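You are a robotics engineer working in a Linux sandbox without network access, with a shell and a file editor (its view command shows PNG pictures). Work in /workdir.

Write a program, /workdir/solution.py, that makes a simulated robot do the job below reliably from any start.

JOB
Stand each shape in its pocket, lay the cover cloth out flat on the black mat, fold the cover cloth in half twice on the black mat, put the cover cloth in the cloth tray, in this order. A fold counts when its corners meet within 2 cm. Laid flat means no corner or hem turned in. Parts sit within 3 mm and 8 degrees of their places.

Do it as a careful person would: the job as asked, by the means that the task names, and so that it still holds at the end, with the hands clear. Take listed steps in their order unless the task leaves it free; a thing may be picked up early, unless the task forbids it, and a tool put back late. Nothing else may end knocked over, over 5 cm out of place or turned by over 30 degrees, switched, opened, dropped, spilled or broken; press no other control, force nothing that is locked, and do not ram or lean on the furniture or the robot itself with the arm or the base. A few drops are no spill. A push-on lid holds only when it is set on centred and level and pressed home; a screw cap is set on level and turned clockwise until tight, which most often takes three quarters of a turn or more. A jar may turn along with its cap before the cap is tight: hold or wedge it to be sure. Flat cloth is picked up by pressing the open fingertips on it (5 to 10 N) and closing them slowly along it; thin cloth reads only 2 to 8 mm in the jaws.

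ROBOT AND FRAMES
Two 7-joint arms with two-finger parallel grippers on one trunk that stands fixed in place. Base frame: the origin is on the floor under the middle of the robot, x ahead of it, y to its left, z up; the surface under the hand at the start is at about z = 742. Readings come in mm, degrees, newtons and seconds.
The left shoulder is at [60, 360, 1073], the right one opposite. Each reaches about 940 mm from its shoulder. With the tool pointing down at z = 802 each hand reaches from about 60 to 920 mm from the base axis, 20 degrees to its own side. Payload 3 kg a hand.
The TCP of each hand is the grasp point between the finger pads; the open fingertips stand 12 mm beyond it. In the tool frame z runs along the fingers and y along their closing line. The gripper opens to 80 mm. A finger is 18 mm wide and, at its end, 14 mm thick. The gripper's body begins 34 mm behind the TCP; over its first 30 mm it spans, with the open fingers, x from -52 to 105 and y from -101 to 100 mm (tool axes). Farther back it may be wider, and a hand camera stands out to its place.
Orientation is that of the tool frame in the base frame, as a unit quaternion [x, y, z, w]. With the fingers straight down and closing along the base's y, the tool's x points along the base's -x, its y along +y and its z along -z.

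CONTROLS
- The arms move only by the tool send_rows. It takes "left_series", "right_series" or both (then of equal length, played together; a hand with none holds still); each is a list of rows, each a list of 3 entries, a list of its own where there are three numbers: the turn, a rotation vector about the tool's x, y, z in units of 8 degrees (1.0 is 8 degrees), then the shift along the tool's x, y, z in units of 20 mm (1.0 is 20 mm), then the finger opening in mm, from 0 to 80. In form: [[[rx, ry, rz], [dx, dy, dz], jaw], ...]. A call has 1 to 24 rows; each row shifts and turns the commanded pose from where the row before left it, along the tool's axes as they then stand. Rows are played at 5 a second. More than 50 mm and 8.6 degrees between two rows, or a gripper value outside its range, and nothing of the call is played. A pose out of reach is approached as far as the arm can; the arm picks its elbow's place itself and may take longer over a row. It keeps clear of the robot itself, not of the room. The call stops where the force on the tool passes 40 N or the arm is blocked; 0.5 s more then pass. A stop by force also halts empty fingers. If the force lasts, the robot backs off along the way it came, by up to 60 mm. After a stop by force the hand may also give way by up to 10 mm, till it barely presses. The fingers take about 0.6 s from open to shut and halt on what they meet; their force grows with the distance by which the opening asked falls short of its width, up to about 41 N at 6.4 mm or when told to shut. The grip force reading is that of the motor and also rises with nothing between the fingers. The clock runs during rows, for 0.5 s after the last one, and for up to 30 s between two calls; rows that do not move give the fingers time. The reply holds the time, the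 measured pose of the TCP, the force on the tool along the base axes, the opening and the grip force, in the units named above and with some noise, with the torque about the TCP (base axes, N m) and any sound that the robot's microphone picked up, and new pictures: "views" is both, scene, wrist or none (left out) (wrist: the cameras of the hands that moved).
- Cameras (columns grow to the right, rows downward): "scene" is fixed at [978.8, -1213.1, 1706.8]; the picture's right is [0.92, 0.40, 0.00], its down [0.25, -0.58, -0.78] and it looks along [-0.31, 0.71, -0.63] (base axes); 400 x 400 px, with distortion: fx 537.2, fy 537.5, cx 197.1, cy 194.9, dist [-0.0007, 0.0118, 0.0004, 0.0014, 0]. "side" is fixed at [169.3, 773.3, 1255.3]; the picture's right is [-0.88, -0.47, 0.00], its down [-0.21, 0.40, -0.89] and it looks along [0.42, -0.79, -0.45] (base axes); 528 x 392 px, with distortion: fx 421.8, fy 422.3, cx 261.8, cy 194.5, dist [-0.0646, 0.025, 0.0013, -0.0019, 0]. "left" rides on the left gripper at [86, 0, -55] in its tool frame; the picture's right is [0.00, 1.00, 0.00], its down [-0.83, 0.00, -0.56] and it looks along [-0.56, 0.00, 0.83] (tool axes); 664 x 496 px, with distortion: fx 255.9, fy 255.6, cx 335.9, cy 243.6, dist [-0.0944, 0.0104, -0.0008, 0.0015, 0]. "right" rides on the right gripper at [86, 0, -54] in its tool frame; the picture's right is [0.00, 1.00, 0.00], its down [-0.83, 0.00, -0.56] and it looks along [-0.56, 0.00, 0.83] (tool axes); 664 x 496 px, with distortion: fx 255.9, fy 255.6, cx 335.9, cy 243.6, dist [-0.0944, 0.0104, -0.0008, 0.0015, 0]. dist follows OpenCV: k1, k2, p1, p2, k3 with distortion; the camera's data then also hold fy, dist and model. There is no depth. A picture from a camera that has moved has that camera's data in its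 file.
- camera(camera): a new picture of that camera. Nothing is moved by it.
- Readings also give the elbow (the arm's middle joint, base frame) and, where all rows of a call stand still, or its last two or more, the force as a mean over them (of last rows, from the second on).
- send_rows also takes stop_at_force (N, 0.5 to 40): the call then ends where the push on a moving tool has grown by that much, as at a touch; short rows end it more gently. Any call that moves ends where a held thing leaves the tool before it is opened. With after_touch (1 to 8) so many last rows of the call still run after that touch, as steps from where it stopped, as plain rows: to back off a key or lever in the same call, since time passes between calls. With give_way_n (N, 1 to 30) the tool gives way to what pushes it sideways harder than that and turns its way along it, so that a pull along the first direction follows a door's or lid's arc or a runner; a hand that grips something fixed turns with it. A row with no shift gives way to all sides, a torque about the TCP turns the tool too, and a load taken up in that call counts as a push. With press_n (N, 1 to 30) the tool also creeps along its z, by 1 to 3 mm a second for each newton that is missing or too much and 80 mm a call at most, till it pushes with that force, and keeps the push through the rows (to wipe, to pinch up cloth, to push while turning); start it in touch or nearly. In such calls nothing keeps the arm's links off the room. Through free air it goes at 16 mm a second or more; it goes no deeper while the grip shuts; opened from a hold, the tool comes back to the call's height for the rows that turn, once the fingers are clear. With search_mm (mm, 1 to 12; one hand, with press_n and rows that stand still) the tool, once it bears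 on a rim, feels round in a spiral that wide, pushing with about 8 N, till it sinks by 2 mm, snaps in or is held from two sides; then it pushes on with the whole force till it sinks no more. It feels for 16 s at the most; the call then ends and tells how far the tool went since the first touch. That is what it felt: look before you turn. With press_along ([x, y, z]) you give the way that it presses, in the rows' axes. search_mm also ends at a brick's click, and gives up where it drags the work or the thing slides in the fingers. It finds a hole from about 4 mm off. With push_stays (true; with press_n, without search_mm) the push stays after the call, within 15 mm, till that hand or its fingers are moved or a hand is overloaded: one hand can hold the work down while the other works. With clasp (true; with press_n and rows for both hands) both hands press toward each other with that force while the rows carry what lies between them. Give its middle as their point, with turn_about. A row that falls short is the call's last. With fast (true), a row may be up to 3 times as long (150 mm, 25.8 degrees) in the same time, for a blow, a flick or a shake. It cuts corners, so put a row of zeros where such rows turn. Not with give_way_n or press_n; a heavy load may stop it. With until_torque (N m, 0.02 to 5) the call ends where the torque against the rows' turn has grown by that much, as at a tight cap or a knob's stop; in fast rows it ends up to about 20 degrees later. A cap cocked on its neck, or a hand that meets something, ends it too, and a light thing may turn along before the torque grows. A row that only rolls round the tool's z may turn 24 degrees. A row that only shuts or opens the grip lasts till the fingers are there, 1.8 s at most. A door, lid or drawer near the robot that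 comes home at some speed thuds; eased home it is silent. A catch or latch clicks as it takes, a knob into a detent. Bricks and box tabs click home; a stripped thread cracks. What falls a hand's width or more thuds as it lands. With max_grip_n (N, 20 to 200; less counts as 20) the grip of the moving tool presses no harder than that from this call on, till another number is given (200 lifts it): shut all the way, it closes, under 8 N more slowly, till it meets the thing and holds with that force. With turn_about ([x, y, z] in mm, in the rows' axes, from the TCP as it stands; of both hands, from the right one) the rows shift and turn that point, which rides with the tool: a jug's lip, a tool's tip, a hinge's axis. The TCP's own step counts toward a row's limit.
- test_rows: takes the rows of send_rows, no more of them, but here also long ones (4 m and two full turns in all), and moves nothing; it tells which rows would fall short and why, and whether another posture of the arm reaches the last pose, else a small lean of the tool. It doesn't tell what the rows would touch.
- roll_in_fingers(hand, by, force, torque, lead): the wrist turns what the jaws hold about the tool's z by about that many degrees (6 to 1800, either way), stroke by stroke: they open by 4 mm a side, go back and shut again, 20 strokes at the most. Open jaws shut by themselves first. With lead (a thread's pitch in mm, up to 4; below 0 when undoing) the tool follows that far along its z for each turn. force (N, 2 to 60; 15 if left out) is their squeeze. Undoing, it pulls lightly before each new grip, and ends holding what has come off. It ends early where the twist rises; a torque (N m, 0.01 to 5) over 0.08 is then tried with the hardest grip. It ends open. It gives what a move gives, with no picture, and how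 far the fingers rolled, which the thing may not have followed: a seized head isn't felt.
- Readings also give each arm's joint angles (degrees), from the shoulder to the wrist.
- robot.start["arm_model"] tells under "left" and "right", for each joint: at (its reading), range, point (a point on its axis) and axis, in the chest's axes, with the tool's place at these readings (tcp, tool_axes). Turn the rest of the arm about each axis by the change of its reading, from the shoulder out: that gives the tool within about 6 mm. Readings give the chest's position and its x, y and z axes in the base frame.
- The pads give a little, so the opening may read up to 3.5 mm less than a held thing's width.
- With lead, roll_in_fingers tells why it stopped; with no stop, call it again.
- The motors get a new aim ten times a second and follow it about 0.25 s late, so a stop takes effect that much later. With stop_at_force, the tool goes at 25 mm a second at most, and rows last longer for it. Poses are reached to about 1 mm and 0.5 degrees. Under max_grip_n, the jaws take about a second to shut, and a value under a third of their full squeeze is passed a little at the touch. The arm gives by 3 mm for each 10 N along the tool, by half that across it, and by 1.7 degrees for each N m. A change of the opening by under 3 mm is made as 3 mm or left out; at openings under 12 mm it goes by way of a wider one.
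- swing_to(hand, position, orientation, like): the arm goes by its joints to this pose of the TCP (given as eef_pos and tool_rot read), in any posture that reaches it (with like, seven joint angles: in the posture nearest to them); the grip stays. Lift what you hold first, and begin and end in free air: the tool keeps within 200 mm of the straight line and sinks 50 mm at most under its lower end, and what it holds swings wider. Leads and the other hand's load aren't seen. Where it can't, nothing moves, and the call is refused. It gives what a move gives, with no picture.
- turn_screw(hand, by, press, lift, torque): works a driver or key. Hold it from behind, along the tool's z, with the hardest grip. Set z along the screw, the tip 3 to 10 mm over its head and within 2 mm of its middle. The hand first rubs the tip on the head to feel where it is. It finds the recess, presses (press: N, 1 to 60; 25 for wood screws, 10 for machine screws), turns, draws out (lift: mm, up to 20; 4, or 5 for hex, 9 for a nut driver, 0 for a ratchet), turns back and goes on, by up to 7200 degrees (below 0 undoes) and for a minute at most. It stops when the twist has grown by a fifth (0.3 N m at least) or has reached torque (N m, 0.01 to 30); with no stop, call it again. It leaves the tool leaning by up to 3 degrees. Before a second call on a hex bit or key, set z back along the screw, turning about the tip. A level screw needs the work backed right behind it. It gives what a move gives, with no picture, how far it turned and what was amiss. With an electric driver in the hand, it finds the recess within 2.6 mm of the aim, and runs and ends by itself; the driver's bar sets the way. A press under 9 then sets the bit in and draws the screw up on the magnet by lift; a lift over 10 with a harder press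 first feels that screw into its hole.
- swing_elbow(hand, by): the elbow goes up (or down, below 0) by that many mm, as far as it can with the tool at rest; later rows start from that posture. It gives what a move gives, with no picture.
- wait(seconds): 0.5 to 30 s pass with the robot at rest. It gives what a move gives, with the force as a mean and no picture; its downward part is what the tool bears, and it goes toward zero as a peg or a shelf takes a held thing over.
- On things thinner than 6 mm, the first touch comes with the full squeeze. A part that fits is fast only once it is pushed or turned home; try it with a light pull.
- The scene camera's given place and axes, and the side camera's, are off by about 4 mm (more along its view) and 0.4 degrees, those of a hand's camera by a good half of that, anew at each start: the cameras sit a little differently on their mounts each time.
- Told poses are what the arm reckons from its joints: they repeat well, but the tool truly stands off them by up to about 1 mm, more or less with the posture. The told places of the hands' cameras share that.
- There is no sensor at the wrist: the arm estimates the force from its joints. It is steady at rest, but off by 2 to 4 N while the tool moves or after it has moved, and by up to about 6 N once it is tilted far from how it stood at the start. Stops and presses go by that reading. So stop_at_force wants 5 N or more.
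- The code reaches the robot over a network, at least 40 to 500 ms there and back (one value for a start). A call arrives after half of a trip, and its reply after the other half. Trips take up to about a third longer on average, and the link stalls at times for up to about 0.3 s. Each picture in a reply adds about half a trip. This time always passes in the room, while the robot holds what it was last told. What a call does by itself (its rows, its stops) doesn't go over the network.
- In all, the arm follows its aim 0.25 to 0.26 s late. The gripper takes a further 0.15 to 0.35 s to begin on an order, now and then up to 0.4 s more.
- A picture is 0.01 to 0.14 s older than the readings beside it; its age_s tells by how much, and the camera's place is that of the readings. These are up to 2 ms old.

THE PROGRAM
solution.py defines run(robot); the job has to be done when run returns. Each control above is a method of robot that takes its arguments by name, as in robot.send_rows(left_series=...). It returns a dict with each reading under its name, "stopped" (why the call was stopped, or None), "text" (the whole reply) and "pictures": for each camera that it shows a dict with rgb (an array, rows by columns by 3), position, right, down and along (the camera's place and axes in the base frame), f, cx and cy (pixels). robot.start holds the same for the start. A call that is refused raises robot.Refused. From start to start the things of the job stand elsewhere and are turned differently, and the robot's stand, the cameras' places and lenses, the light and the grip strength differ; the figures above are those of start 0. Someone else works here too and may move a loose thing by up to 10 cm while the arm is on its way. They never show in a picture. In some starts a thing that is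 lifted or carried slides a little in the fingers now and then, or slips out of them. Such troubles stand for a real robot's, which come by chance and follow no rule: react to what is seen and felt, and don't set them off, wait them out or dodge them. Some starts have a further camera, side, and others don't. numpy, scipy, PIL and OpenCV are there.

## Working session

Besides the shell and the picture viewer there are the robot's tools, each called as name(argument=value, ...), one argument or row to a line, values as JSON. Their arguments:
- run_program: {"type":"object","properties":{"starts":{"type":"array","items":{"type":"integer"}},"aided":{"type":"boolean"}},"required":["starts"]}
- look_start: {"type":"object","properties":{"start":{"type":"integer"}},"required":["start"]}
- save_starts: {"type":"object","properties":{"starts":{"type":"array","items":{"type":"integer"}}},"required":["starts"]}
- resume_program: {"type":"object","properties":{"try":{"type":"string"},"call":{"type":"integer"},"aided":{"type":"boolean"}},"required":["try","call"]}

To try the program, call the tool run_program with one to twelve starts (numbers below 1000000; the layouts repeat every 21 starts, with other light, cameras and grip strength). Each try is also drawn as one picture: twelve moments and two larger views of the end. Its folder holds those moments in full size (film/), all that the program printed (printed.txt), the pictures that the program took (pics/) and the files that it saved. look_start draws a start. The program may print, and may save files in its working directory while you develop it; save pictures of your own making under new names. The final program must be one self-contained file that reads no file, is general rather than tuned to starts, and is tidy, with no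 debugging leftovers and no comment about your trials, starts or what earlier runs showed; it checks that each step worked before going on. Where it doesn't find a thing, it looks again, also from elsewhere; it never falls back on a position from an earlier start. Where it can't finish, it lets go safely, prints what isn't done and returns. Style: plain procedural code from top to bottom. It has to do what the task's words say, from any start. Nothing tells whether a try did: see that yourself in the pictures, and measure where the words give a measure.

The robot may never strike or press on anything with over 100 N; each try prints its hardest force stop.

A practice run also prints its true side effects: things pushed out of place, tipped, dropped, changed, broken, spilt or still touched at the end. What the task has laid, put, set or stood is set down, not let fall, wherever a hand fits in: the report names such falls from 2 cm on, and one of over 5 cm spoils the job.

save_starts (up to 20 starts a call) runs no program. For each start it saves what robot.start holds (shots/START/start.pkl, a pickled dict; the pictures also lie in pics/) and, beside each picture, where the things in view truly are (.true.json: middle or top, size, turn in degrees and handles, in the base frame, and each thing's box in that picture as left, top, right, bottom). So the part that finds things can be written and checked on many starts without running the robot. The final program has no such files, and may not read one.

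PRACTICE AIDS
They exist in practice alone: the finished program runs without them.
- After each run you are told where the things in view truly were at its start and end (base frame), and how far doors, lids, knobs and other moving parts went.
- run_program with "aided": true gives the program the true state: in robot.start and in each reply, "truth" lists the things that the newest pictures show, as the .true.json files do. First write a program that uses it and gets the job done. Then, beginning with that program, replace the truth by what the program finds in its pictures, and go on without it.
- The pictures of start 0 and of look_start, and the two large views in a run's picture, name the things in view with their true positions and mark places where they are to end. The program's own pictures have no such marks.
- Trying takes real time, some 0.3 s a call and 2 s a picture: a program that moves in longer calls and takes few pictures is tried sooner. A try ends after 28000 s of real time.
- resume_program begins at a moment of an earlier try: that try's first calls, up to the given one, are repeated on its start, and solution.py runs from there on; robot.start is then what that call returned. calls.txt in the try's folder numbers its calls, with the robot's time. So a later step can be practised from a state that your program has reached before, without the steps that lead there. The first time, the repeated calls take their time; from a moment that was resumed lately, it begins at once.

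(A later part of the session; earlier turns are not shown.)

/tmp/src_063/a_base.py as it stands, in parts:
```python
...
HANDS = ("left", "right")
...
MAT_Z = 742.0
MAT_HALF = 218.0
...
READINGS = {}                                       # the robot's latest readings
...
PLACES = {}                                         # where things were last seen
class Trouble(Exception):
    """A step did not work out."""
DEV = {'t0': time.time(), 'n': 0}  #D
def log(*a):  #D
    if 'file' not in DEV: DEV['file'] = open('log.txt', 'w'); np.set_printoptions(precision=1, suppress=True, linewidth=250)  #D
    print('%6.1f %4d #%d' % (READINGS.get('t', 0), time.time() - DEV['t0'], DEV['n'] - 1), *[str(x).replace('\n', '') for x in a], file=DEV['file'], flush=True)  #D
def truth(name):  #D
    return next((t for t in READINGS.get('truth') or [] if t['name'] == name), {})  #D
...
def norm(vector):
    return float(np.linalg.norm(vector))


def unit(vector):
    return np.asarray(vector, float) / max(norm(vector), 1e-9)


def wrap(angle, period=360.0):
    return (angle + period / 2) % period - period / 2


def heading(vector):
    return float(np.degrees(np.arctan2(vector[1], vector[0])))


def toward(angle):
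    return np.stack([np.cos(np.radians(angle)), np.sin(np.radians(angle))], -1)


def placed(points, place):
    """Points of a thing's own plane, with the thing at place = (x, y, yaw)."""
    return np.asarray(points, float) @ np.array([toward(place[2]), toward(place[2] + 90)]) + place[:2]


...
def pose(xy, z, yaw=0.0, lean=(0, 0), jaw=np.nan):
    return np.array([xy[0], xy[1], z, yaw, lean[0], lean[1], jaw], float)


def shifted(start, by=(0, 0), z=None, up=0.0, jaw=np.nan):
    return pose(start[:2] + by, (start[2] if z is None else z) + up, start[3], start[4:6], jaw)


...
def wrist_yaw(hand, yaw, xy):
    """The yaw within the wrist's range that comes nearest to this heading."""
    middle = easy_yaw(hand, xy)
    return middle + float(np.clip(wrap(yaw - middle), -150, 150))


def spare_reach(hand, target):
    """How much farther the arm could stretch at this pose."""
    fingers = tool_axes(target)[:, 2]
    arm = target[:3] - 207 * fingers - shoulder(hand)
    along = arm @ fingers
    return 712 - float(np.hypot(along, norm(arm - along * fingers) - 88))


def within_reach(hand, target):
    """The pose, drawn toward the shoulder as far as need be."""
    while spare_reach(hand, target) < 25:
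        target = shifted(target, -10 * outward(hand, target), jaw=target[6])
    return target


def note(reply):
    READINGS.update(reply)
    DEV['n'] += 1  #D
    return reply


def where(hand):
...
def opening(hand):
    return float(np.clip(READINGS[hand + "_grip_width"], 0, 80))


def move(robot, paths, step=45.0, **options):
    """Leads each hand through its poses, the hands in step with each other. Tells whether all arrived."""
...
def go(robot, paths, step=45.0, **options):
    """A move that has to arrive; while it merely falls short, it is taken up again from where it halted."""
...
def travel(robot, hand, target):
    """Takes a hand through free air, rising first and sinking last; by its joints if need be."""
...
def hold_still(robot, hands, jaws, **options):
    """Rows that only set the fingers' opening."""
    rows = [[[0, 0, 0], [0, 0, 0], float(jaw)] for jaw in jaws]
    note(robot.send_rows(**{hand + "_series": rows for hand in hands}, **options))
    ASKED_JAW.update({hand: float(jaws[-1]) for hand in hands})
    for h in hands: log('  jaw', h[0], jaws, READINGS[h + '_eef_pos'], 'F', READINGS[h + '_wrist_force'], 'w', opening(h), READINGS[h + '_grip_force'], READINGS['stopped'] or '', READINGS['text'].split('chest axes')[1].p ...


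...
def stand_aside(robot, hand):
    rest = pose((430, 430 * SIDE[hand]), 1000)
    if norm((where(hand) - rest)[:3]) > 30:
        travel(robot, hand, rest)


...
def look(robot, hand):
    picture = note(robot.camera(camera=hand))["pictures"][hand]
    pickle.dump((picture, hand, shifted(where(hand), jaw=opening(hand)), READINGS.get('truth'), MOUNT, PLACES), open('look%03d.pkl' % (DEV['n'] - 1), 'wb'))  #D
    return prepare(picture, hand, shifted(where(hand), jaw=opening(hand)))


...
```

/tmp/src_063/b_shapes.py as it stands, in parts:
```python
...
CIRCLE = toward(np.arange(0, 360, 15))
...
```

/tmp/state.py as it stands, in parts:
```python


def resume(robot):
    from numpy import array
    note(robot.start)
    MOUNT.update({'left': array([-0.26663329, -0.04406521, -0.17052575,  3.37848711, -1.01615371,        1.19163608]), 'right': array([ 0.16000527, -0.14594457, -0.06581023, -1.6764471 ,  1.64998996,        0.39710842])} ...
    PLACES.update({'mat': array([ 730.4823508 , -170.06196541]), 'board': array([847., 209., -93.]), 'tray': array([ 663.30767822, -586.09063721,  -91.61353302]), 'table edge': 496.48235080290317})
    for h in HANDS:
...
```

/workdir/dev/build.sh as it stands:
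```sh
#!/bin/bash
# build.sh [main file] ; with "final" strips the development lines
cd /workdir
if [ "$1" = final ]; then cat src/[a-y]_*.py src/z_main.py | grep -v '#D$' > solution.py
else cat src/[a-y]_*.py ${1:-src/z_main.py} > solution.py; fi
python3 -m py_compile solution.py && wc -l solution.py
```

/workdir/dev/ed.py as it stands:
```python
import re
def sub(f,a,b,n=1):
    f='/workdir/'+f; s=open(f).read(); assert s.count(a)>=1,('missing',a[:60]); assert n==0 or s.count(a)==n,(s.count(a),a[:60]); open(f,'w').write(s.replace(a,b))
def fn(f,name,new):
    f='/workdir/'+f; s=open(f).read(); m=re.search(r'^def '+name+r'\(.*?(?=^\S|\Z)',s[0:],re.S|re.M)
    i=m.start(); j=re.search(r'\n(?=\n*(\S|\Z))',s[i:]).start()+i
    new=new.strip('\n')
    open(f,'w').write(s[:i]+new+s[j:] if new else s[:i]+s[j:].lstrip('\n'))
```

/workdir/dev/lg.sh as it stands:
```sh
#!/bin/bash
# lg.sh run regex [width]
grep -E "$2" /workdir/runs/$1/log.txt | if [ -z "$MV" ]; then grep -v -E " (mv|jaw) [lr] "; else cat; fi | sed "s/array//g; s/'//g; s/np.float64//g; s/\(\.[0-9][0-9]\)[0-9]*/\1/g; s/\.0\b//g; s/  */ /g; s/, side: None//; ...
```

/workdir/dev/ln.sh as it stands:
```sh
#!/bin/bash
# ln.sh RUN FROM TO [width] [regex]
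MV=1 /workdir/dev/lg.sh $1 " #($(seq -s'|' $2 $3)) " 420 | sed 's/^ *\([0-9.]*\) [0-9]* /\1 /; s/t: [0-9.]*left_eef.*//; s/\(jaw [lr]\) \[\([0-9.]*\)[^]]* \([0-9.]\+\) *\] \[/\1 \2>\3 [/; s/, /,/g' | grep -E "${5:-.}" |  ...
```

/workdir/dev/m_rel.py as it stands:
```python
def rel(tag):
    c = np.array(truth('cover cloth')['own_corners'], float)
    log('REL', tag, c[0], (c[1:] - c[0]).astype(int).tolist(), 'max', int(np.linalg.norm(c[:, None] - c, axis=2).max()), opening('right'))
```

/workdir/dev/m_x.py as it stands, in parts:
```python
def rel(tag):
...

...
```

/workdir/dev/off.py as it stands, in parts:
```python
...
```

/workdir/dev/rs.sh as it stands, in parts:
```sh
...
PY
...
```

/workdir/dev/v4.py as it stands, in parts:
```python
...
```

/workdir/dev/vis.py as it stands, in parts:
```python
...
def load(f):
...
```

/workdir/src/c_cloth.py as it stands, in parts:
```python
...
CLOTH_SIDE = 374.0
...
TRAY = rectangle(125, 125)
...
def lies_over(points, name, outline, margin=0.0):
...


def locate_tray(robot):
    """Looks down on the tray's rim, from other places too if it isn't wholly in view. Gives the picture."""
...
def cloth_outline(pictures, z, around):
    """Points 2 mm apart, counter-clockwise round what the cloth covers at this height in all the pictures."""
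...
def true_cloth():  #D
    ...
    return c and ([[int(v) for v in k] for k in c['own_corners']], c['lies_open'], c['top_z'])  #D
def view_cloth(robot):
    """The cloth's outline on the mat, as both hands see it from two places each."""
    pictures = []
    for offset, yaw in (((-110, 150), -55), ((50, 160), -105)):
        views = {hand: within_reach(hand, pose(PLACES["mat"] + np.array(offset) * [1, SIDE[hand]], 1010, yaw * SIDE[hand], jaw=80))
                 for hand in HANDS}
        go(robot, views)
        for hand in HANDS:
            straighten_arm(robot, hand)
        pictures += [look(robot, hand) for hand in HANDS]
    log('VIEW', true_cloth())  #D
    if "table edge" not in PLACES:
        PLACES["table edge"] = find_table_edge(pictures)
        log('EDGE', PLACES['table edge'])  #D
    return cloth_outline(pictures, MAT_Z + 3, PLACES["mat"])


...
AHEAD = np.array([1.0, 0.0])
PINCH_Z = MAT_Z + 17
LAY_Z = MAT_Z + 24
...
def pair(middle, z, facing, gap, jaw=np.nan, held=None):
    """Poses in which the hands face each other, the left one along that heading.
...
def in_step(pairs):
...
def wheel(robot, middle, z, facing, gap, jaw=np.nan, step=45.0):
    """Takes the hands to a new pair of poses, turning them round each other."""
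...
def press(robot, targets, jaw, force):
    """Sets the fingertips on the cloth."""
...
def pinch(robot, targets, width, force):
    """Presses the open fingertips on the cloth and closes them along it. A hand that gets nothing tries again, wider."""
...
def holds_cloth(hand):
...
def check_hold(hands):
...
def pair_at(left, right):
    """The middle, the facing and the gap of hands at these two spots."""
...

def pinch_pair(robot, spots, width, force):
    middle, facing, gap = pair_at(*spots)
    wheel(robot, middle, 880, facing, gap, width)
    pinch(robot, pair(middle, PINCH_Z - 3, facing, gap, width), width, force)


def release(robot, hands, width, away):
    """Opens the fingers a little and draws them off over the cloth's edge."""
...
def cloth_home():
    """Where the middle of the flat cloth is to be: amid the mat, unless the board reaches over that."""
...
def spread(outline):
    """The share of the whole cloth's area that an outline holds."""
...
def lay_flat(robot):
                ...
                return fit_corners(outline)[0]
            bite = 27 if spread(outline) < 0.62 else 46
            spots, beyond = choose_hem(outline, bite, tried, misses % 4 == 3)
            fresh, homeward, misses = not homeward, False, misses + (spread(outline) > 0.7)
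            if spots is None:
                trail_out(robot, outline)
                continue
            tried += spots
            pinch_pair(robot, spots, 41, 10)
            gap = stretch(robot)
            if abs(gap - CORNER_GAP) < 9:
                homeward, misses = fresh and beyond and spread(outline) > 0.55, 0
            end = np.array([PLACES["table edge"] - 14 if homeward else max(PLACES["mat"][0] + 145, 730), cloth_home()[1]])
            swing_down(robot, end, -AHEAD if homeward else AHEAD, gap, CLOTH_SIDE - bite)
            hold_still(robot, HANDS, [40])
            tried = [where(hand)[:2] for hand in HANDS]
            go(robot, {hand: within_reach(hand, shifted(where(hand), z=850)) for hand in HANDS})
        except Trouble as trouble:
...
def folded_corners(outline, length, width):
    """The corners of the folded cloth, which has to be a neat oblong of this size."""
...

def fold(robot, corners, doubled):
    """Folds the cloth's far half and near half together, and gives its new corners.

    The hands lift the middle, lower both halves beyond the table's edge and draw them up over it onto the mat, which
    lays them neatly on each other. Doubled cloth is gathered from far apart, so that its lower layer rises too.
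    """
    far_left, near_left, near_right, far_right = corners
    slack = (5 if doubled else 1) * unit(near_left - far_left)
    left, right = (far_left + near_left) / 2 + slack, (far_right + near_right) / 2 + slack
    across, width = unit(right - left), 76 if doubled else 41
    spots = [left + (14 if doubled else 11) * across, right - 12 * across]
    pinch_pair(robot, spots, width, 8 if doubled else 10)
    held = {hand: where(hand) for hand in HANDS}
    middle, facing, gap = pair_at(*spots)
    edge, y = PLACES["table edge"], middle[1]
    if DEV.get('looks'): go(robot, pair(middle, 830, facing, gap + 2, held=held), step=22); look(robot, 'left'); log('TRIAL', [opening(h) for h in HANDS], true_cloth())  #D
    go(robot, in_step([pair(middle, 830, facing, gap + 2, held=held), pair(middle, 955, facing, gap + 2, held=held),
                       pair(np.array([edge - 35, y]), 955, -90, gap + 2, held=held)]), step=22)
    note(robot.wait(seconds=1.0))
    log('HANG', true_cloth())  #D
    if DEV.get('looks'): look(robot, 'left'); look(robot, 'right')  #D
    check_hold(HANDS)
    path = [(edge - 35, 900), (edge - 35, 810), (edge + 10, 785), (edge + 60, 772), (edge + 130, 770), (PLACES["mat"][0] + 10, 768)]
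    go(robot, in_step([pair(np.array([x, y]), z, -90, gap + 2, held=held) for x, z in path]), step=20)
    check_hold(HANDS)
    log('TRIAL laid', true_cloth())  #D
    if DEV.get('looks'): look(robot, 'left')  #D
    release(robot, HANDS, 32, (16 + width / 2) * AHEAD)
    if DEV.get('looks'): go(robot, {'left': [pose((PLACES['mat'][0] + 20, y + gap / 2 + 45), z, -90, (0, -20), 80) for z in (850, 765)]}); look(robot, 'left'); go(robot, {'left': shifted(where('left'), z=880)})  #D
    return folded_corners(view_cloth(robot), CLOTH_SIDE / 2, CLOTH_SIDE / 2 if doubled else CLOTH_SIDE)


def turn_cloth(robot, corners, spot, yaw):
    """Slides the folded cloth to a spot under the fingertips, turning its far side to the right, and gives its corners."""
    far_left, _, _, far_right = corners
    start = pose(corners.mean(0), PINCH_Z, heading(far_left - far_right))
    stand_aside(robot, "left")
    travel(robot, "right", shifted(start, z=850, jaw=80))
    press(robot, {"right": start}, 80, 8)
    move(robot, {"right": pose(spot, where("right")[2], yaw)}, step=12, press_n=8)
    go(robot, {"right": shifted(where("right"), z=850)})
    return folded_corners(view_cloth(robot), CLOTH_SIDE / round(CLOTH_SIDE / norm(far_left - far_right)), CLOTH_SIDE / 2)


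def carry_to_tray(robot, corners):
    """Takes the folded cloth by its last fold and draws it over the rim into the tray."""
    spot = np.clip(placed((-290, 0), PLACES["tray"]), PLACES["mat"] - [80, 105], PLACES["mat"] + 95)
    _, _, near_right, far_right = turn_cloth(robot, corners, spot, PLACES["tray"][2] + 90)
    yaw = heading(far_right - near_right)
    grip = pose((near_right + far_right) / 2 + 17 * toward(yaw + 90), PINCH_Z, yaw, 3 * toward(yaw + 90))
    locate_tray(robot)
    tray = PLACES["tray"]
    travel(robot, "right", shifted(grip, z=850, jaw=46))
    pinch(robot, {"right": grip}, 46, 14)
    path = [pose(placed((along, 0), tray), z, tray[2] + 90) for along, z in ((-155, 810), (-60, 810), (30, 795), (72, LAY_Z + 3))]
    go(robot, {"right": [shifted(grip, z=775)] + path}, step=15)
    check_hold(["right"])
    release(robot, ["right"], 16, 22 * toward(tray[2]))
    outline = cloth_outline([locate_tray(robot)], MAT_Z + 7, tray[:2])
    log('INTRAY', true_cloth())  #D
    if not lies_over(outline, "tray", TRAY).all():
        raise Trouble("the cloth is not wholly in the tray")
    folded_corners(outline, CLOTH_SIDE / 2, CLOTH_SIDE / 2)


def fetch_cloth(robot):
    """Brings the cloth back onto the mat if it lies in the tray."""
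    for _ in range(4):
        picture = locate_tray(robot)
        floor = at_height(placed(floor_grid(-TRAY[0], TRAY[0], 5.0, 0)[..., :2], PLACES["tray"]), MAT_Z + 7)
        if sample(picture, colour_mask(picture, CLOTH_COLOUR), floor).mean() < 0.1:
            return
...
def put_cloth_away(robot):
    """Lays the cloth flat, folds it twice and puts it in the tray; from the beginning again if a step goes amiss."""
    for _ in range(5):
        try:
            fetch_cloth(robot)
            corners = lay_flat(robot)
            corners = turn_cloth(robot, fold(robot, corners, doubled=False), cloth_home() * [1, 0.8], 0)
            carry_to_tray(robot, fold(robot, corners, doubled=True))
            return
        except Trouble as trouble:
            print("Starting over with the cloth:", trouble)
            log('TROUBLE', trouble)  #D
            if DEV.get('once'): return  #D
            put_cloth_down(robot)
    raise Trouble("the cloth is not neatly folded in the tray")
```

```bash
cd /workdir; dev/lg.sh 069_start6 . 170 | head -40; rm -f out/m1.png; python3 dev/v4.py "069_start6:z<1005" 4 "40,420,100,564" 0.7
```

```text
 361.7 183 #1 REL start [588. -78. 743.] [[21, 8, 6], [3, -3, 3], [-16, -13, 1]] max 42 80
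 375.4 220 #7 PINCHED [3.6] ([[592, -80, 763], [598, -86, 762], [594, -83, 776], [587, -78, 754]], 0.22, 780)
 375.4 221 #8 REL pinched [592. -80. 763.] [[6, -6, -1], [3, -3, 13], [-5, 2, -9]] max 23 3.6
 377.7 231 #10 REL lifted [594. -83. 801.] [[6, -6, -1], [2, -3, 13], [-6, 0, -13]] max 27 3.6
 379.1 236 #11 REL down [592. -82. 771.] [[6, -6, 0], [2, -3, 13], [-6, 1, -13]] max 27 3.6
 381.1 241 #12 REL open [587. -82. 772.] [[16, 7, -8], [4, 6, 3], [-6, -5, -16]] max 26 79.6
 382.2 243 #14 REL up [587. -82. 772.] [[16, 7, -8], [4, 6, 3], [-6, -5, -16]] max 26 79.6
 382.2 243 #14 REL start [587. -82. 772.] [[16, 7, -8], [4, 6, 3], [-6, -5, -16]] max 26 79.6
 399.2 282 #20 PINCHED [3.6] ([[591, -81, 773], [596, -84, 760], [590, -78, 775], [585, -84, 756]], 0.22, 786)
 399.2 283 #21 REL pinched [591. -81. 773.] [[5, -3, -13], [-1, 3, 2], [-6, -3, -17]] max 20 3.6
 401.6 296 #23 REL lifted [584. -73. 864.] [[5, -3, -13], [-1, 3, 2], [-6, -3, -17]] max 20 3.6
 403.6 305 #24 REL down [563. -51. 783.] [[4, -3, -13], [0, 4, 2], [-6, -3, -17]] max 21 3.6
 405.6 310 #25 REL open [573. -36. 755.] [[11, -2, -3], [-5, -1, 7], [-5, -13, -12]] max 22 79.6
 406.7 312 #27 REL up [573. -36. 755.] [[11, -2, -3], [-5, -1, 6], [-5, -13, -12]] max 21 79.6
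```

View /workdir/out/m1.png

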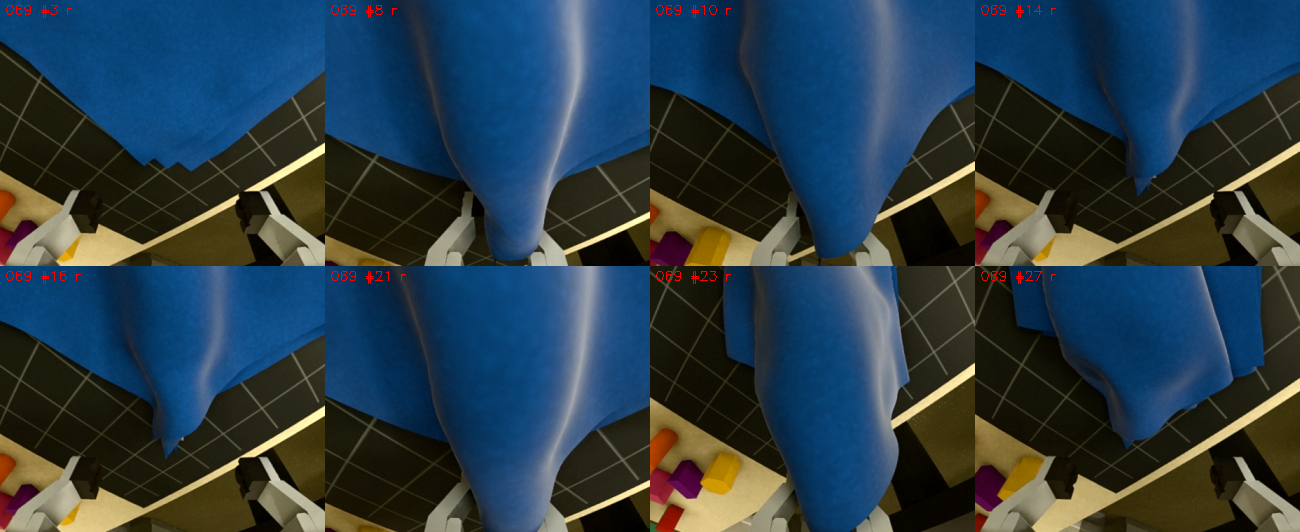

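```bash
cd /workdir; ls -la out/m1.png; dev/lg.sh 057_start16 " #(40[5-9]|41[0-9]|42[0-9]) " 200 | head -8;  dev/lg.sh 056_start6 " #(14[2-9]|15[0-9]|16[0-2]) " 200 | head -8
```

```text
-rw-r--r-- 1 agent agent 933936 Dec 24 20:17 out/m1.png
 827.1 1507 #405 VIEW ([[280, -250, 743], [649, -254, 749], [651, 121, 743], [278, 112, 745]], 0.99, 752)
 827.1 1507 #405 FLAT? draw [376.4 365.7 372.9 370.3] 7.47 [ 4.5 -4. ]
 827.1 1507 #405 FLAT? [[ 656.4 119.6] [ 280. 114.2] [ 280.4 -251.5] [ 653.2 -250.7]] [376.4 365.7 372.9 370.3] 7.47 984
 840.2 1537 #410 PINCHED [2.2, 2.2] ([[299, -258, 743], [634, -254, 748], [634, 122, 743], [296, 116, 745]], 0.92, 759)
 850.5 1582 #415 HANG ([[211, -269, 781], [230, -262, 780], [225, 109, 771], [215, 100, 771]], 0.09, 962)
 869.2 1640 #422 ELBOW right [-22.3, -46.1, 46.3, 158, 36, 62.7, -60.2] [24.7, -33.5, -0.9, 160.4, -0.4, 52.7, -31.1]
 873.5 1650 #427 VIEW ([[414, -262, 743], [412, -259, 743], [418, 117, 743], [411, 110, 745]], 0.5, 755)
 873.5 1650 #427 FLAT? 374 [[ 595.8 111.8] [ 407.1 117.2] [ 408.1 -264.5] [ 593.1 -256. ]] [188.8 381.7 185.2 367.8] 9.80
 253.9 550 #142 VIEW ([[527, 6, 743], [535, -361, 746], [908, -359, 743], [903, 15, 743]], 1, 749)
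 253.9 550 #142 FLAT? draw [373.8 366.8 371.5 370.7] 5.73 [3.9 0. ]
 253.9 550 #142 FLAT? [[ 901.8 15.8] [ 528.1 5.3] [ 538. -361.3] [ 909.4 -354.8]] [373.8 366.8 371.5 370.7] 5.73 982
 263.9 571 #147 PINCHED [2, 2] ([[547, 12, 743], [555, -365, 746], [892, -361, 743], [886, 15, 743]], 0.92, 759)
 272.9 601 #152 HANG ([[463, 19, 770], [457, -356, 770], [468, -357, 769], [474, 14, 769]], 0.08, 957)
 287.5 643 #162 VIEW ([[543, 20, 744], [543, -355, 747], [545, -358, 743], [545, 17, 743]], 0.5, 753)
 287.5 643 #162 FLAT? 374 [[ 726.5 16.2] [ 540.2 18.5] [ 540.6 -357. ] [ 726.2 -354.8]] [186.3 375.4 185.7 371. ] 6.48
```

```bash
cd /workdir && cat > dev/m_f2.py <<'E'
def fold2(robot, corners, slack, wl, wr, bite, tension, z_end=768):
        far_left, near_left, near_right, far_right = corners
        slack = slack * unit(near_left - far_left)
        left, right = (far_left + near_left) / 2 + slack, (far_right + near_right) / 2 + slack
        across = unit(right - left)
        middle, facing, gap = pair_at(left + bite * across, right - 11 * across)
        wheel(robot, middle, 880, facing, gap, wr)
        targets = pair(middle, PINCH_Z - 3, facing, gap, wr)
        go(robot, {h: shifted(t, z=778) for h, t in targets.items()})
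        pinch(robot, {'right': targets['right']}, wr, 9)
        look(robot, 'left')
        pinch(robot, {'left': targets['left']}, wl, 8)
        held = {hand: where(hand) for hand in HANDS}
        edge, y = PLACES["table edge"], middle[1]
        gap += tension
        go(robot, pair(middle, 790, facing, gap, held=held), step=22); look(robot, 'left'); log('TRIAL', [opening(h) for h in HANDS], true_cloth())  #D
        go(robot, in_step([pair(middle, 955, facing, gap, held=held), pair(np.array([edge - 35, y]), 955, -90, gap, held=held)]), step=22)
        note(robot.wait(seconds=1.0))
        log('HANG', true_cloth(), READINGS['left_wrist_force'])
        path = [(edge - 35, 900), (edge - 35, 810), (edge + 10, 785), (edge + 60, 772), (edge + 130, 770), (PLACES["mat"][0] + 10, z_end)]
        go(robot, in_step([pair(np.array([x, y]), z, -90, gap, held=held) for x, z in path]), step=20)
        look(robot, 'left'); rel('laid')
        release(robot, HANDS, 32, (16 + wl / 2) * AHEAD); rel('folded')

E
cat dev/m_rel.py dev/m_f2.py - > dev/m_x.py <<'E'
def run(robot):
    resume(robot)
    try:
        corners = np.array([[918.4, -59.2], [550.8, -94.], [567., -276.1], [936., -244.1]])
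        fold2(robot, corners, 1, 44, 44, 13, 1)
    except Exception:
        log('TROUBLE', traceback.format_exc().replace('\n', ' | ')[-100:])
E
dev/rs.sh 062_start6 12 dev/m_x.py
```

```text
1679 solution.py
```

resume_program(
  try="062_start6",
  call=174,
  aided=true,
)

```text
start 6: the program ran to its end; ended at 346 s after 20 calls; force stops 0; side effects: none; picture: runs/070_start6/film.png
truly, at the start (base frame, mm): shape board middle [847.0, 209.0, 750.0], turned -93.0 degrees; square prism middle [613.0, 306.0, 762.0], turned 176.0 degrees; thick cylinder middle [735.0, 199.0, 758.0], turned -94.0 degrees; hexagonal prism middle [609.0, 79.0, 761.0], turned 25.0 degrees; triangular prism middle [693.0, 298.0, 760.0], turned -45.0 degrees; thin cylinder middle [689.0, 94.0, 765.0], turned 101.0 degrees; flat slab middle [635.0, 138.0, 758.0], turned 57.0 degrees; diamond prism middle [662.0, 195.0, 760.0], turned -112.0 degrees; oval prism middle [708.0, 391.0, 759.0], turned -6.0 degrees; cover cloth middle [770.0, -223.0, 764.0], its own corners [[659.0, -143.0, 749.0], [703.0, -300.0, 743.0], [764.0, -249.0, 793.0], [856.0, -133.0, 745.0]], 27% lying open; black mat top [730.0, -170.0, 742.0], turned -90.0 degrees; cloth tray top [661.0, -587.0, 744.0], turned -92.0 degrees; cloth tray middle [661.0, -587.0, 757.0], turned -92.0 degrees
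truly, at the end (base frame, mm): shape board middle [847.0, 209.0, 750.0], turned -93.0 degrees; square prism middle [613.0, 306.0, 762.0], turned 176.0 degrees; thick cylinder middle [735.0, 199.0, 758.0], turned -94.0 degrees; hexagonal prism middle [609.0, 79.0, 761.0], turned 25.0 degrees; triangular prism middle [693.0, 298.0, 760.0], turned -45.0 degrees; thin cylinder middle [689.0, 94.0, 765.0], turned 101.0 degrees; flat slab middle [635.0, 138.0, 758.0], turned 57.0 degrees; diamond prism middle [662.0, 195.0, 760.0], turned -112.0 degrees; oval prism middle [708.0, 391.0, 759.0], turned -6.0 degrees; cover cloth middle [652.0, -190.0, 746.0], its own corners [[577.0, -82.0, 743.0], [577.0, -81.0, 747.0], [520.0, -205.0, 754.0], [516.0, -200.0, 743.0]], 30% lying open; black mat top [730.0, -170.0, 742.0], turned -90.0 degrees; cloth tray top [661.0, -587.0, 744.0], turned -92.0 degrees; cloth tray middle [661.0, -587.0, 757.0], turned -92.0 degrees
```

```bash
cd /workdir; dev/lg.sh 070_start6 . 170 | head -40; rm -f out/m1.png; python3 dev/v4.py "070_start6:z<1005" 3 "160,420,130,534" 1.0
```

```text
 319.4 28 #6 PINCHED [2.4] ([[922, -79, 744], [554, -109, 747], [551, -112, 743], [919, -80, 743]], 0.48, 762)
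 327.7 59 #11 PINCHED [2] ([[906, -68, 744], [571, -96, 747], [558, -104, 743], [915, -78, 743]], 0.47, 766)
 328.7 64 #13 TRIAL [2, 2.4] ([[898, -67, 744], [573, -99, 746], [561, -108, 743], [908, -78, 743]], 0.45, 792)
 335.6 89 #15 HANG ([[462, -90, 770], [458, -86, 773], [491, -156, 740], [522, -164, 743]], 0.09, 958) [0.3, 0.5, -1.7]
 341.1 118 #17 REL laid [577. -82. 743.] [[0, 1, 4], [-57, -123, 11], [-61, -118, 0]] max 136 2.4
 345.5 127 #20 REL folded [577. -82. 743.] [[0, 1, 4], [-57, -123, 11], [-61, -118, 0]] max 136 31.6
```

View /workdir/out/m1.png

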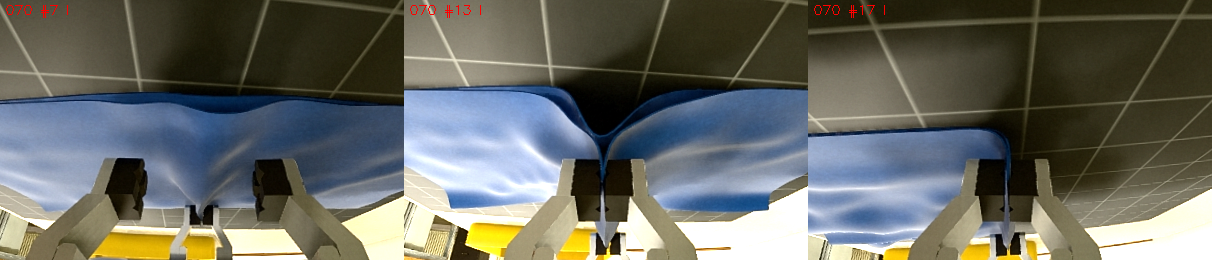

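```bash
cd /workdir; ls -la out/m1.png
```

```text
-rw-r--r-- 1 agent agent 426753 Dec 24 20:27 out/m1.png
```

```bash
cd /workdir && python3 - <<'E'
import sys; sys.path.insert(0,'dev')
from ed import *
sub('dev/m_f2.py',"""        look(robot, 'left')
        pinch(robot, {'left': targets['left']}, wl, 8)
""","""        press(robot, {'left': targets['left']}, 80, 6)
        hold_still(robot, ['left'], np.linspace(80, wl, 10), press_n=6)
        look(robot, 'left'); log('GATHERED', true_cloth())
        go(robot, {'left': shifted(where('left'), up=3.5)})
        hold_still(robot, ['left'], [*np.linspace(wl, 12, 7), 0])
        look(robot, 'left'); log('SHUT', opening('left'), true_cloth())
""")
E
cat dev/m_rel.py dev/m_f2.py - > dev/m_x.py <<'E'
def run(robot):
    resume(robot)
    try:
        corners = np.array([[918.4, -59.2], [550.8, -94.], [567., -276.1], [936., -244.1]])
        fold2(robot, corners, 1, 42, 46, 15, 1)
    except Exception:
        log('TROUBLE', traceback.format_exc().replace('\n', ' | ')[-100:])
E
dev/rs.sh 062_start6 12 dev/m_x.py
```

```text
1683 solution.py
```

resume_program(
  try="062_start6",
  call=174,
  aided=true,
)

```text
start 6: the program ran to its end; ended at 352 s after 22 calls; force stops 0; side effects: none; picture: runs/071_start6/film.png
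truly, at the start (base frame, mm): shape board middle [847.0, 209.0, 750.0], turned -93.0 degrees; square prism middle [613.0, 306.0, 762.0], turned 176.0 degrees; thick cylinder middle [735.0, 199.0, 758.0], turned -94.0 degrees; hexagonal prism middle [609.0, 79.0, 761.0], turned 25.0 degrees; triangular prism middle [693.0, 298.0, 760.0], turned -45.0 degrees; thin cylinder middle [689.0, 94.0, 765.0], turned 101.0 degrees; flat slab middle [635.0, 138.0, 758.0], turned 57.0 degrees; diamond prism middle [662.0, 195.0, 760.0], turned -112.0 degrees; oval prism middle [708.0, 391.0, 759.0], turned -6.0 degrees; cover cloth middle [770.0, -223.0, 764.0], its own corners [[659.0, -143.0, 749.0], [703.0, -300.0, 743.0], [764.0, -249.0, 793.0], [856.0, -133.0, 745.0]], 27% lying open; black mat top [730.0, -170.0, 742.0], turned -90.0 degrees; cloth tray top [661.0, -587.0, 744.0], turned -92.0 degrees; cloth tray middle [661.0, -587.0, 757.0], turned -92.0 degrees
truly, at the end (base frame, mm): shape board middle [847.0, 209.0, 750.0], turned -93.0 degrees; square prism middle [613.0, 306.0, 762.0], turned 176.0 degrees; thick cylinder middle [735.0, 199.0, 758.0], turned -94.0 degrees; hexagonal prism middle [609.0, 79.0, 761.0], turned 25.0 degrees; triangular prism middle [693.0, 298.0, 760.0], turned -45.0 degrees; thin cylinder middle [689.0, 94.0, 765.0], turned 101.0 degrees; flat slab middle [635.0, 138.0, 758.0], turned 57.0 degrees; diamond prism middle [662.0, 195.0, 760.0], turned -112.0 degrees; oval prism middle [708.0, 391.0, 759.0], turned -6.0 degrees; cover cloth middle [677.0, -157.0, 744.0], its own corners [[598.0, -63.0, 743.0], [605.0, -54.0, 749.0], [599.0, -56.0, 745.0], [598.0, -65.0, 744.0]], 26% lying open; black mat top [730.0, -170.0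, 742.0], turned -90.0 degrees; cloth tray top [661.0, -587.0, 744.0], turned -92.0 degrees; cloth tray middle [661.0, -587.0, 757.0], turned -92.0 degrees
```

```bash
cd /workdir; dev/lg.sh 071_start6 . 170 | head -40; dev/ln.sh 071_start6 7 14 120 "(mv|jaw) l"; rm -f out/m1.png; python3 dev/v4.py "071_start6:z<1005" 4 "160,420,170,494" 1.0
```

```text
 320.9 45 #6 PINCHED [2.4] ([[922, -80, 744], [553, -108, 747], [551, -111, 743], [920, -81, 743]], 0.48, 761)
 328.3 81 #10 GATHERED ([[905, -67, 744], [572, -90, 746], [569, -93, 743], [903, -68, 743]], 0.46, 768)
 333 104 #13 SHUT 5 ([[888, -55, 744], [591, -75, 746], [584, -78, 743], [887, -57, 743]], 0.44, 776)
 334.4 114 #15 TRIAL [3.8, 2.4] ([[879, -53, 744], [605, -69, 747], [597, -72, 743], [877, -55, 743]], 0.42, 803)
 341.4 142 #17 HANG ([[469, -66, 786], [461, -63, 795], [464, -68, 783], [467, -69, 785]], 0.05, 971) [1.1, -0.2, -2.3]
 346.9 176 #19 REL laid [598. -63. 743.] [[8, 9, 6], [1, 7, 2], [0, -2, 1]] max 14 2.4
 352.2 190 #22 REL folded [598. -63. 743.] [[7, 9, 6], [1, 7, 2], [0, -2, 1]] max 13 32.4
322.3 #7 mv l [735,-92,759,-85,2,-20,80] err [ 0.1 0.5 -0.4 -0.1 -0.2 0.2] F [0.5,0.3,0.2] w 79.8 0.1 q [14,76,32,55,-19
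323.9 #8 jaw l 80>80 [736.3,-93,757.9] F [-0.2,2.3,5.4] w 79.8 0 
328.3 #9 jaw l 80.>42. [736,-93.9,757.7] F [-0.3,0.6,5.6] w 40.4 0.5 
329.4 #11 mv l [736,-94,761,-85,2,-20,42] err [-0.7 0.4 -2.9 0. 0. 0. ] F [0.2,-0.2,2.6] w 40.2 0.1 q [14,76,32,54,-19,4
333 #12 jaw l >0 [735.1,-93.6,760.4] F [0.7,0.7,5.9] w 5 32.7 
334.4 #14 mv l [735,-91,790,-85,2,-20,0] err [-0.1 0.3 -4.1 -0.3 -0.3 0.1] F [0.1,1,-1.6] w 3.8 27.7 q [13,72,32,58,-18,
```

View /workdir/out/m1.png

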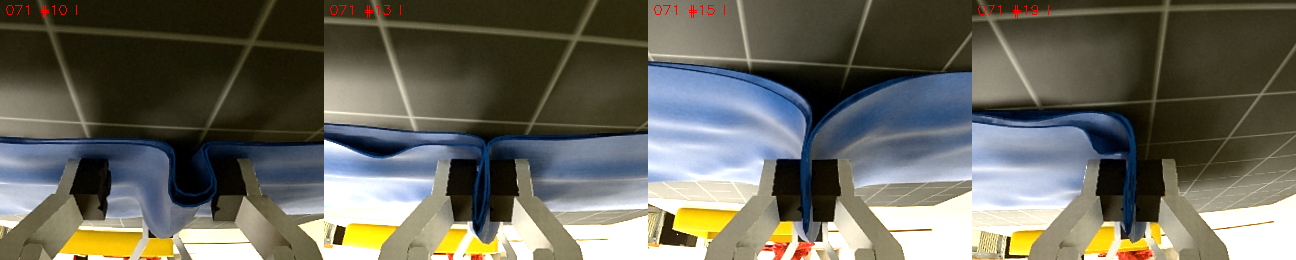

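```bash
cd /workdir && python3 - <<'E'
import json,glob,numpy as np
for s in range(40):
    T={}
    for f in glob.glob(f'shots/{s}/**/*.true.json',recursive=True):
        d=json.load(open(f)); d=d if isinstance(d,list) else d.get('things',d)
        for t in d: T.setdefault(t['name'],{}).update(t)
    t=T['cloth tray']; c=np.array((t.get('top') or t.get('centre'))[:2]); m=np.array(T['black mat']['top'][:2])
    for n,o in T.items():
        p=o.get('centre') or o.get('top')
        if p and not any(k in n for k in ('cloth','mat','prism','cylinder','slab','board')) and (abs(p[:2]-c).max()<300 or abs(p[:2]-m).max()<370): print(s,n,(p[:2]-c).round(),(p[:2]-m).round(),o.get('size'))
E
python3 - <<'E'
import sys; sys.path.insert(0,'/workdir/dev')
from ed import *
f='src/c_cloth.py'
fn(f,'pinch','''
def gather(robot, hands, width, force):
    """Closes the pressing fingertips slowly along the cloth, down to this width."""
    for _ in range(4):
        widest = max(map(opening, hands))
        if widest > width + 6:
            hold_still(robot, hands, np.linspace(widest, width, round((widest - width) / 4.5) + 2), press_n=force)


def bite_firmly(robot, hands):
    for hand in list(hands) * 2:
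        if READINGS[hand + "_grip_force"] < 12:
            hold_still(robot, [hand], [opening(hand) + 3.5, 0])


def pinch(robot, targets, width, force):
    """Presses the open fingertips on the cloth and closes them along it. A hand that gets nothing tries again, wider."""
    missing = targets
    for jaw in (width, width + 8, width + 16):
        press(robot, missing, jaw, force)
        gather(robot, missing, 12, force)
        hold_still(robot, missing, [0], press_n=3, max_grip_n=30)
        bite_firmly(robot, missing)
        log('PINCHED', [opening(h) for h in targets], true_cloth())  #D
        missing = {hand: target for hand, target in targets.items() if not holds_cloth(hand)}
        if not missing:
            break
    check_hold(targets)


def pinch_doubled(robot, targets):
    """Pinches the cloth's fold with the right hand and its two hems with the left.

    The lower hem only rises along with the upper one if the fingers gather them from far apart.
    """
    pinch(robot, {"right": targets["right"]}, 46, 9)
    press(robot, {"left": targets["left"]}, 78, 6)
    gather(robot, ["left"], 42, 6)
    if DEV.get('looks'): look(robot, 'left')  #D
    log('GATHERED', true_cloth())  #D
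    go(robot, {"left": shifted(where("left"), up=4)})
    hold_still(robot, ["left"], [*np.linspace(42, 12, 7), 0])
    bite_firmly(robot, ["left"])
    log('PINCHED', [opening(h) for h in targets], true_cloth())  #D
    check_hold(HANDS)
''')
fn(f,'pinch_pair','''
def hover_over(robot, spots):
    """Brings the hands over two spots, and gives the poses in which they are to pinch there."""
    middle, facing, gap = pair_at(*spots)
    wheel(robot, middle, 880, facing, gap, 41)
    return pair(middle, PINCH_Z - 3, facing, gap)
''')
sub(f,'pinch_pair(robot, spots, 41, 10)\n','pinch(robot, hover_over(robot, spots), 41, 10)\n')
fn(f,'fold','''
def fold(robot, corners, doubled):
    """Folds the cloth's far half and near half together, and gives its new corners.

    The hands lift the middle, lower both halves beyond the table's edge and draw them up over it onto the mat, which
    lays them neatly on each other.
    """
    far_left, near_left, near_right, far_right = corners
    left, right = (far_left + near_left) / 2 - AHEAD, (far_right + near_right) / 2 - AHEAD
    across = unit(right - left)
    spots = [left + (15 if doubled else 11) * across, right - 11 * across]
    if doubled:
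        pinch_doubled(robot, hover_over(robot, spots))
    else:
        pinch(robot, hover_over(robot, spots), 41, 10)
    held = {hand: where(hand) for hand in HANDS}
    middle, facing, gap = pair_at(spots[0], spots[1] + across)
    edge = PLACES["table edge"]
    stops = [(edge - 35, 955), (edge - 35, 900), (edge - 35, 810), (edge + 10, 785), (edge + 60, 772), (PLACES["mat"][0] + 10, 768)]
    path = [pair(np.array([x, middle[1]]), z, -90, gap, held=held) for x, z in stops]
    go(robot, in_step([pair(middle, z, facing, gap, held=held) for z in (830, 955)] + path[:1]), step=22)
    note(robot.wait(seconds=1.0))
    log('HANG', true_cloth(), READINGS['left_wrist_force'])  #D
    check_hold(HANDS)
    go(robot, in_step(path[1:]), step=20)
    check_hold(HANDS)
    release(robot, HANDS, 32, (46 if doubled else 36) * AHEAD)
    return folded_corners(view_cloth(robot), CLOTH_SIDE / 2, CLOTH_SIDE / 2 if doubled else CLOTH_SIDE)


def check_corners_meet(robot, corner, middle):
    """Looks closely at where the cloth's four corners lie on each other: they show as teeth if they are apart."""
    way = heading(corner - middle)
    yaw = wrist_yaw("right", way, corner)
    stand_aside(robot, "left")
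    travel(robot, "right", within_reach("right", pose(corner - 60 * toward(way) + 50 * toward(yaw), 830, yaw, jaw=80)))
    outline = cloth_outline([look(robot, "right")], MAT_Z + 4, corner)
    outline = outline[np.linalg.norm(outline - corner, axis=1) < 50]
    if len(outline) < 20:
        raise Trouble("the corners are not where they were seen")
    first, last = (outline[np.argmax(outline @ toward(way + turn))] for turn in (-31, 31))
    log('MEET', norm(first - last), first, last, true_spread())  #D
    if norm(first - last) > 18:
        raise Trouble("the corners do not meet")
''')
sub(f,'''def view_cloth(robot):''','''def true_spread():  #D
    c = np.array(truth('cover cloth').get('own_corners', [[0, 0, 0]]), float)  #D
    return int(np.linalg.norm(c[:, None] - c, axis=2).max()), (c[1:] - c[0]).astype(int).tolist()  #D
def view_cloth(robot):''')
fn(f,'turn_cloth','''
def turn_cloth(robot, corners, spot, turn):
    """Slides the folded cloth to a spot under the fingertips, turning it by an angle, and gives its outline."""
    far_left, _, _, far_right = corners
    start = pose(corners.mean(0), PINCH_Z, heading(far_left - far_right))
    stand_aside(robot, "left")
    travel(robot, "right", shifted(start, z=850, jaw=80))
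    press(robot, {"right": start}, 80, 8)
    move(robot, {"right": pose(spot, where("right")[2], start[3] + turn)}, step=12, press_n=8)
    go(robot, {"right": within_reach("right", shifted(where("right"), z=850))})
    return view_cloth(robot)


def plan_carry():
    """Where the folded cloth's middle is to lie, and the heading along which it is drawn into the tray from there.

    That is as near to one of the tray's diagonals as the room on the table allows.
    """
    tray, plans = PLACES["tray"], []
    for side, angle in itertools.product((-1, 1), range(20, 43, 2)):
        goal, way = placed((84, 74 * side), tray), tray[2] + side * angle
        spot = goal - (250 / toward(angle)[0] + 118) * toward(way)
        xs = placed(132 * CIRCLE[::6], np.append(spot, way))[:, 0]
        excess = max(PLACES["table edge"] - 20 - xs.min(), xs.max() - PLACES["mat"][0] - MAT_HALF - 25,
                     15 - spare_reach("right", pose(spot, PINCH_Z)), 0)
        plans.append((angle - excess / 2, side, angle, spot, way, goal))
    log('CARRY', max(plans))  #D
    return max(plans)[3:]
''')
fn(f,'carry_to_tray','''
def carry_to_tray(robot, corners):
    """Takes the folded cloth from both sides of the corner where its folds meet, and draws it over the rim into the tray."""
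    locate_tray(robot)
    tray = PLACES["tray"]
    spot, way, goal = plan_carry()
    outline = turn_cloth(robot, corners, spot, wrap(way - heading(corners[3] - corners[1])))
    corners = folded_corners(outline, CLOTH_SIDE / 2, CLOTH_SIDE / 2)
    diagonal = unit(corners[np.argmax(corners @ toward(way))] - corners.mean(0))
    spot = outline[np.argmax(outline @ diagonal)] - 14 * diagonal
    yaw = 30 + wrap(heading(diagonal) - 30, 180)
    travel(robot, "right", pose(spot, 850, yaw, jaw=56))
    pinch(robot, {"right": pose(spot, PINCH_Z, yaw)}, 56, 6)
    if DEV.get('looks'): look(robot, 'right')  #D
    path = [pose(spot, 775, yaw), pose(spot + 25 * diagonal, 797, yaw)]
    yaw += wrap(heading(goal - tray[:2]) - yaw, 180)
    path += [pose(tray[:2] + share * (goal - tray[:2]), z, yaw) for share, z in ((-0.1, 795), (0.5, 782), (1, LAY_Z + 2))]
    go(robot, {"right": path}, step=15)
    check_hold(["right"])
    hold_still(robot, ["right"], [22, 22])
    go(robot, {"right": shifted(where("right"), z=850)}, step=15)
    outline = cloth_outline([locate_tray(robot)], MAT_Z + 7, tray[:2])
    log('INTRAY', true_cloth(), int(1000 * spread(outline)))  #D
    if not lies_over(outline, "tray", TRAY).all() or spread(outline) < 0.2:
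        raise Trouble("the cloth does not lie neatly in the tray")
    check_corners_meet(robot, outline[np.argmax(np.linalg.norm(outline - goal, axis=1))], goal)
''')
sub(f,'''            corners = turn_cloth(robot, fold(robot, corners, doubled=False), cloth_home() * [1, 0.8], 0)
            carry_to_tray(robot, fold(robot, corners, doubled=True))
''','''            corners = fold(robot, corners, doubled=False)
            outline = turn_cloth(robot, corners, cloth_home() * [1, 0.8], -5 - heading(corners[0] - corners[3]))
            corners = fold(robot, folded_corners(outline, CLOTH_SIDE, CLOTH_SIDE / 2), doubled=True)
            check_corners_meet(robot, corners[1], corners[3])
            carry_to_tray(robot, corners)
''')
E
cat dev/m_rel.py - > dev/m_x.py <<'E'
def run(robot):
    resume(robot)
    try:
        DEV['looks'] = 1
        corners = folded_corners(view_cloth(robot), CLOTH_SIDE / 2, CLOTH_SIDE / 2)
        check_corners_meet(robot, corners[1], corners[3])
        carry_to_tray(robot, corners)
    except Exception:
        log('TROUBLE', traceback.format_exc().replace('\n', ' | ')[-100:])
E
dev/rs.sh 071_start6 19 dev/m_x.py
```

```text
1726 solution.py
```

resume_program(
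  try="071_start6",
  call=196,
  aided=true,
)

```text
start 6: the program ran to its end; ended at 423 s after 37 calls; force stops 0; side effects: none; picture: runs/072_start6/film.png
truly, at the start (base frame, mm): shape board middle [847.0, 209.0, 750.0], turned -93.0 degrees; square prism middle [613.0, 306.0, 762.0], turned 176.0 degrees; thick cylinder middle [735.0, 199.0, 758.0], turned -94.0 degrees; hexagonal prism middle [609.0, 79.0, 761.0], turned 25.0 degrees; triangular prism middle [693.0, 298.0, 760.0], turned -45.0 degrees; thin cylinder middle [689.0, 94.0, 765.0], turned 101.0 degrees; flat slab middle [635.0, 138.0, 758.0], turned 57.0 degrees; diamond prism middle [662.0, 195.0, 760.0], turned -112.0 degrees; oval prism middle [708.0, 391.0, 759.0], turned -6.0 degrees; cover cloth middle [770.0, -223.0, 764.0], its own corners [[659.0, -143.0, 749.0], [703.0, -300.0, 743.0], [764.0, -249.0, 793.0], [856.0, -133.0, 745.0]], 27% lying open; black mat top [730.0, -170.0, 742.0], turned -90.0 degrees; cloth tray top [661.0, -587.0, 744.0], turned -92.0 degrees; cloth tray middle [661.0, -587.0, 757.0], turned -92.0 degrees
truly, at the end (base frame, mm): shape board middle [847.0, 209.0, 750.0], turned -93.0 degrees; square prism middle [613.0, 306.0, 762.0], turned 176.0 degrees; thick cylinder middle [735.0, 199.0, 758.0], turned -94.0 degrees; hexagonal prism middle [609.0, 79.0, 761.0], turned 25.0 degrees; triangular prism middle [693.0, 298.0, 760.0], turned -45.0 degrees; thin cylinder middle [689.0, 94.0, 765.0], turned 101.0 degrees; flat slab middle [635.0, 138.0, 758.0], turned 57.0 degrees; diamond prism middle [662.0, 195.0, 760.0], turned -112.0 degrees; oval prism middle [708.0, 391.0, 759.0], turned -6.0 degrees; cover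 cloth middle [663.0, -589.0, 747.0], its own corners [[747.0, -495.0, 745.0], [751.0, -499.0, 750.0], [750.0, -494.0, 747.0], [745.0, -494.0, 746.0]], 25% lying open; black mat top [730.0, -170.0, 742.0], turned -90.0 degrees; cloth tray top [661.0, -587.0, 744.0], turned -92.0 degrees; cloth tray middle [661.0, -587.0, 757.0], turned -92.0 degrees; worn brown gear middle [635.0, 720.0, 751.0], turned -90.0 degrees
```

```bash
cd /workdir; dev/lg.sh 072_start6 . 170 | head -40; rm -f out/m1.png; python3 dev/v4.py "072_start6:z<1005" 3 "0,420,80,584" 0.8
```

```text
 357.2 152 #6 VIEW ([[598, -63, 743], [605, -54, 749], [599, -56, 745], [598, -65, 744]], 0.26, 758)
 357.2 152 #6 FLAT? 187 [[ 784.1 -79.7] [ 599.8 -53.5] [ 568.7 -245.5] [ 755.5 -260.2]] [186.2 194.5 187.4 182.8] 8.42
 364.4 160 #9 MEET 9.30 [604.1 -53.5] [598.8 -61.1] (13, [[7, 9, 6], [1, 7, 2], [0, -2, 1]])
 369.1 166 #11 TRAY [ 663.2 -586.2] [249.9 250.8] -91.72 [661, -587, 744] -92
 369.1 166 #11 CARRY (34, -1, 34, ([ 831.7, -327.3]), (-125.72), ([ 586.8, -667.9]))
 388.4 207 #22 VIEW ([[899, -222, 743], [909, -225, 749], [906, -221, 745], [897, -222, 744]], 0.26, 755)
 388.4 208 #22 FLAT? 187 [[ 909.3 -219.9] [ 713.7 -248.9] [ 757.8 -432. ] [ 939.2 -404.5]] [197.7 188.4 183.4 187. ] 10.95
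 402.7 237 #27 PINCHED [3.2] ([[888, -230, 743], [895, -232, 748], [893, -228, 745], [886, -230, 744]], 0.23, 771)
 415.7 286 #34 TRAY [ 663.2 -586.1] [250. 250.9] -91.66 [661, -587, 744] -92
 415.7 286 #34 INTRAY ([[747, -495, 745], [751, -499, 750], [750, -494, 747], [745, -494, 746]], 0.25, 762) 230
 423 292 #37 MEET 3.99 [ 751. -498.] [ 748.2 -495.2] (8, [[4, -4, 5], [3, 1, 2], [-2, 1, 1]])
```

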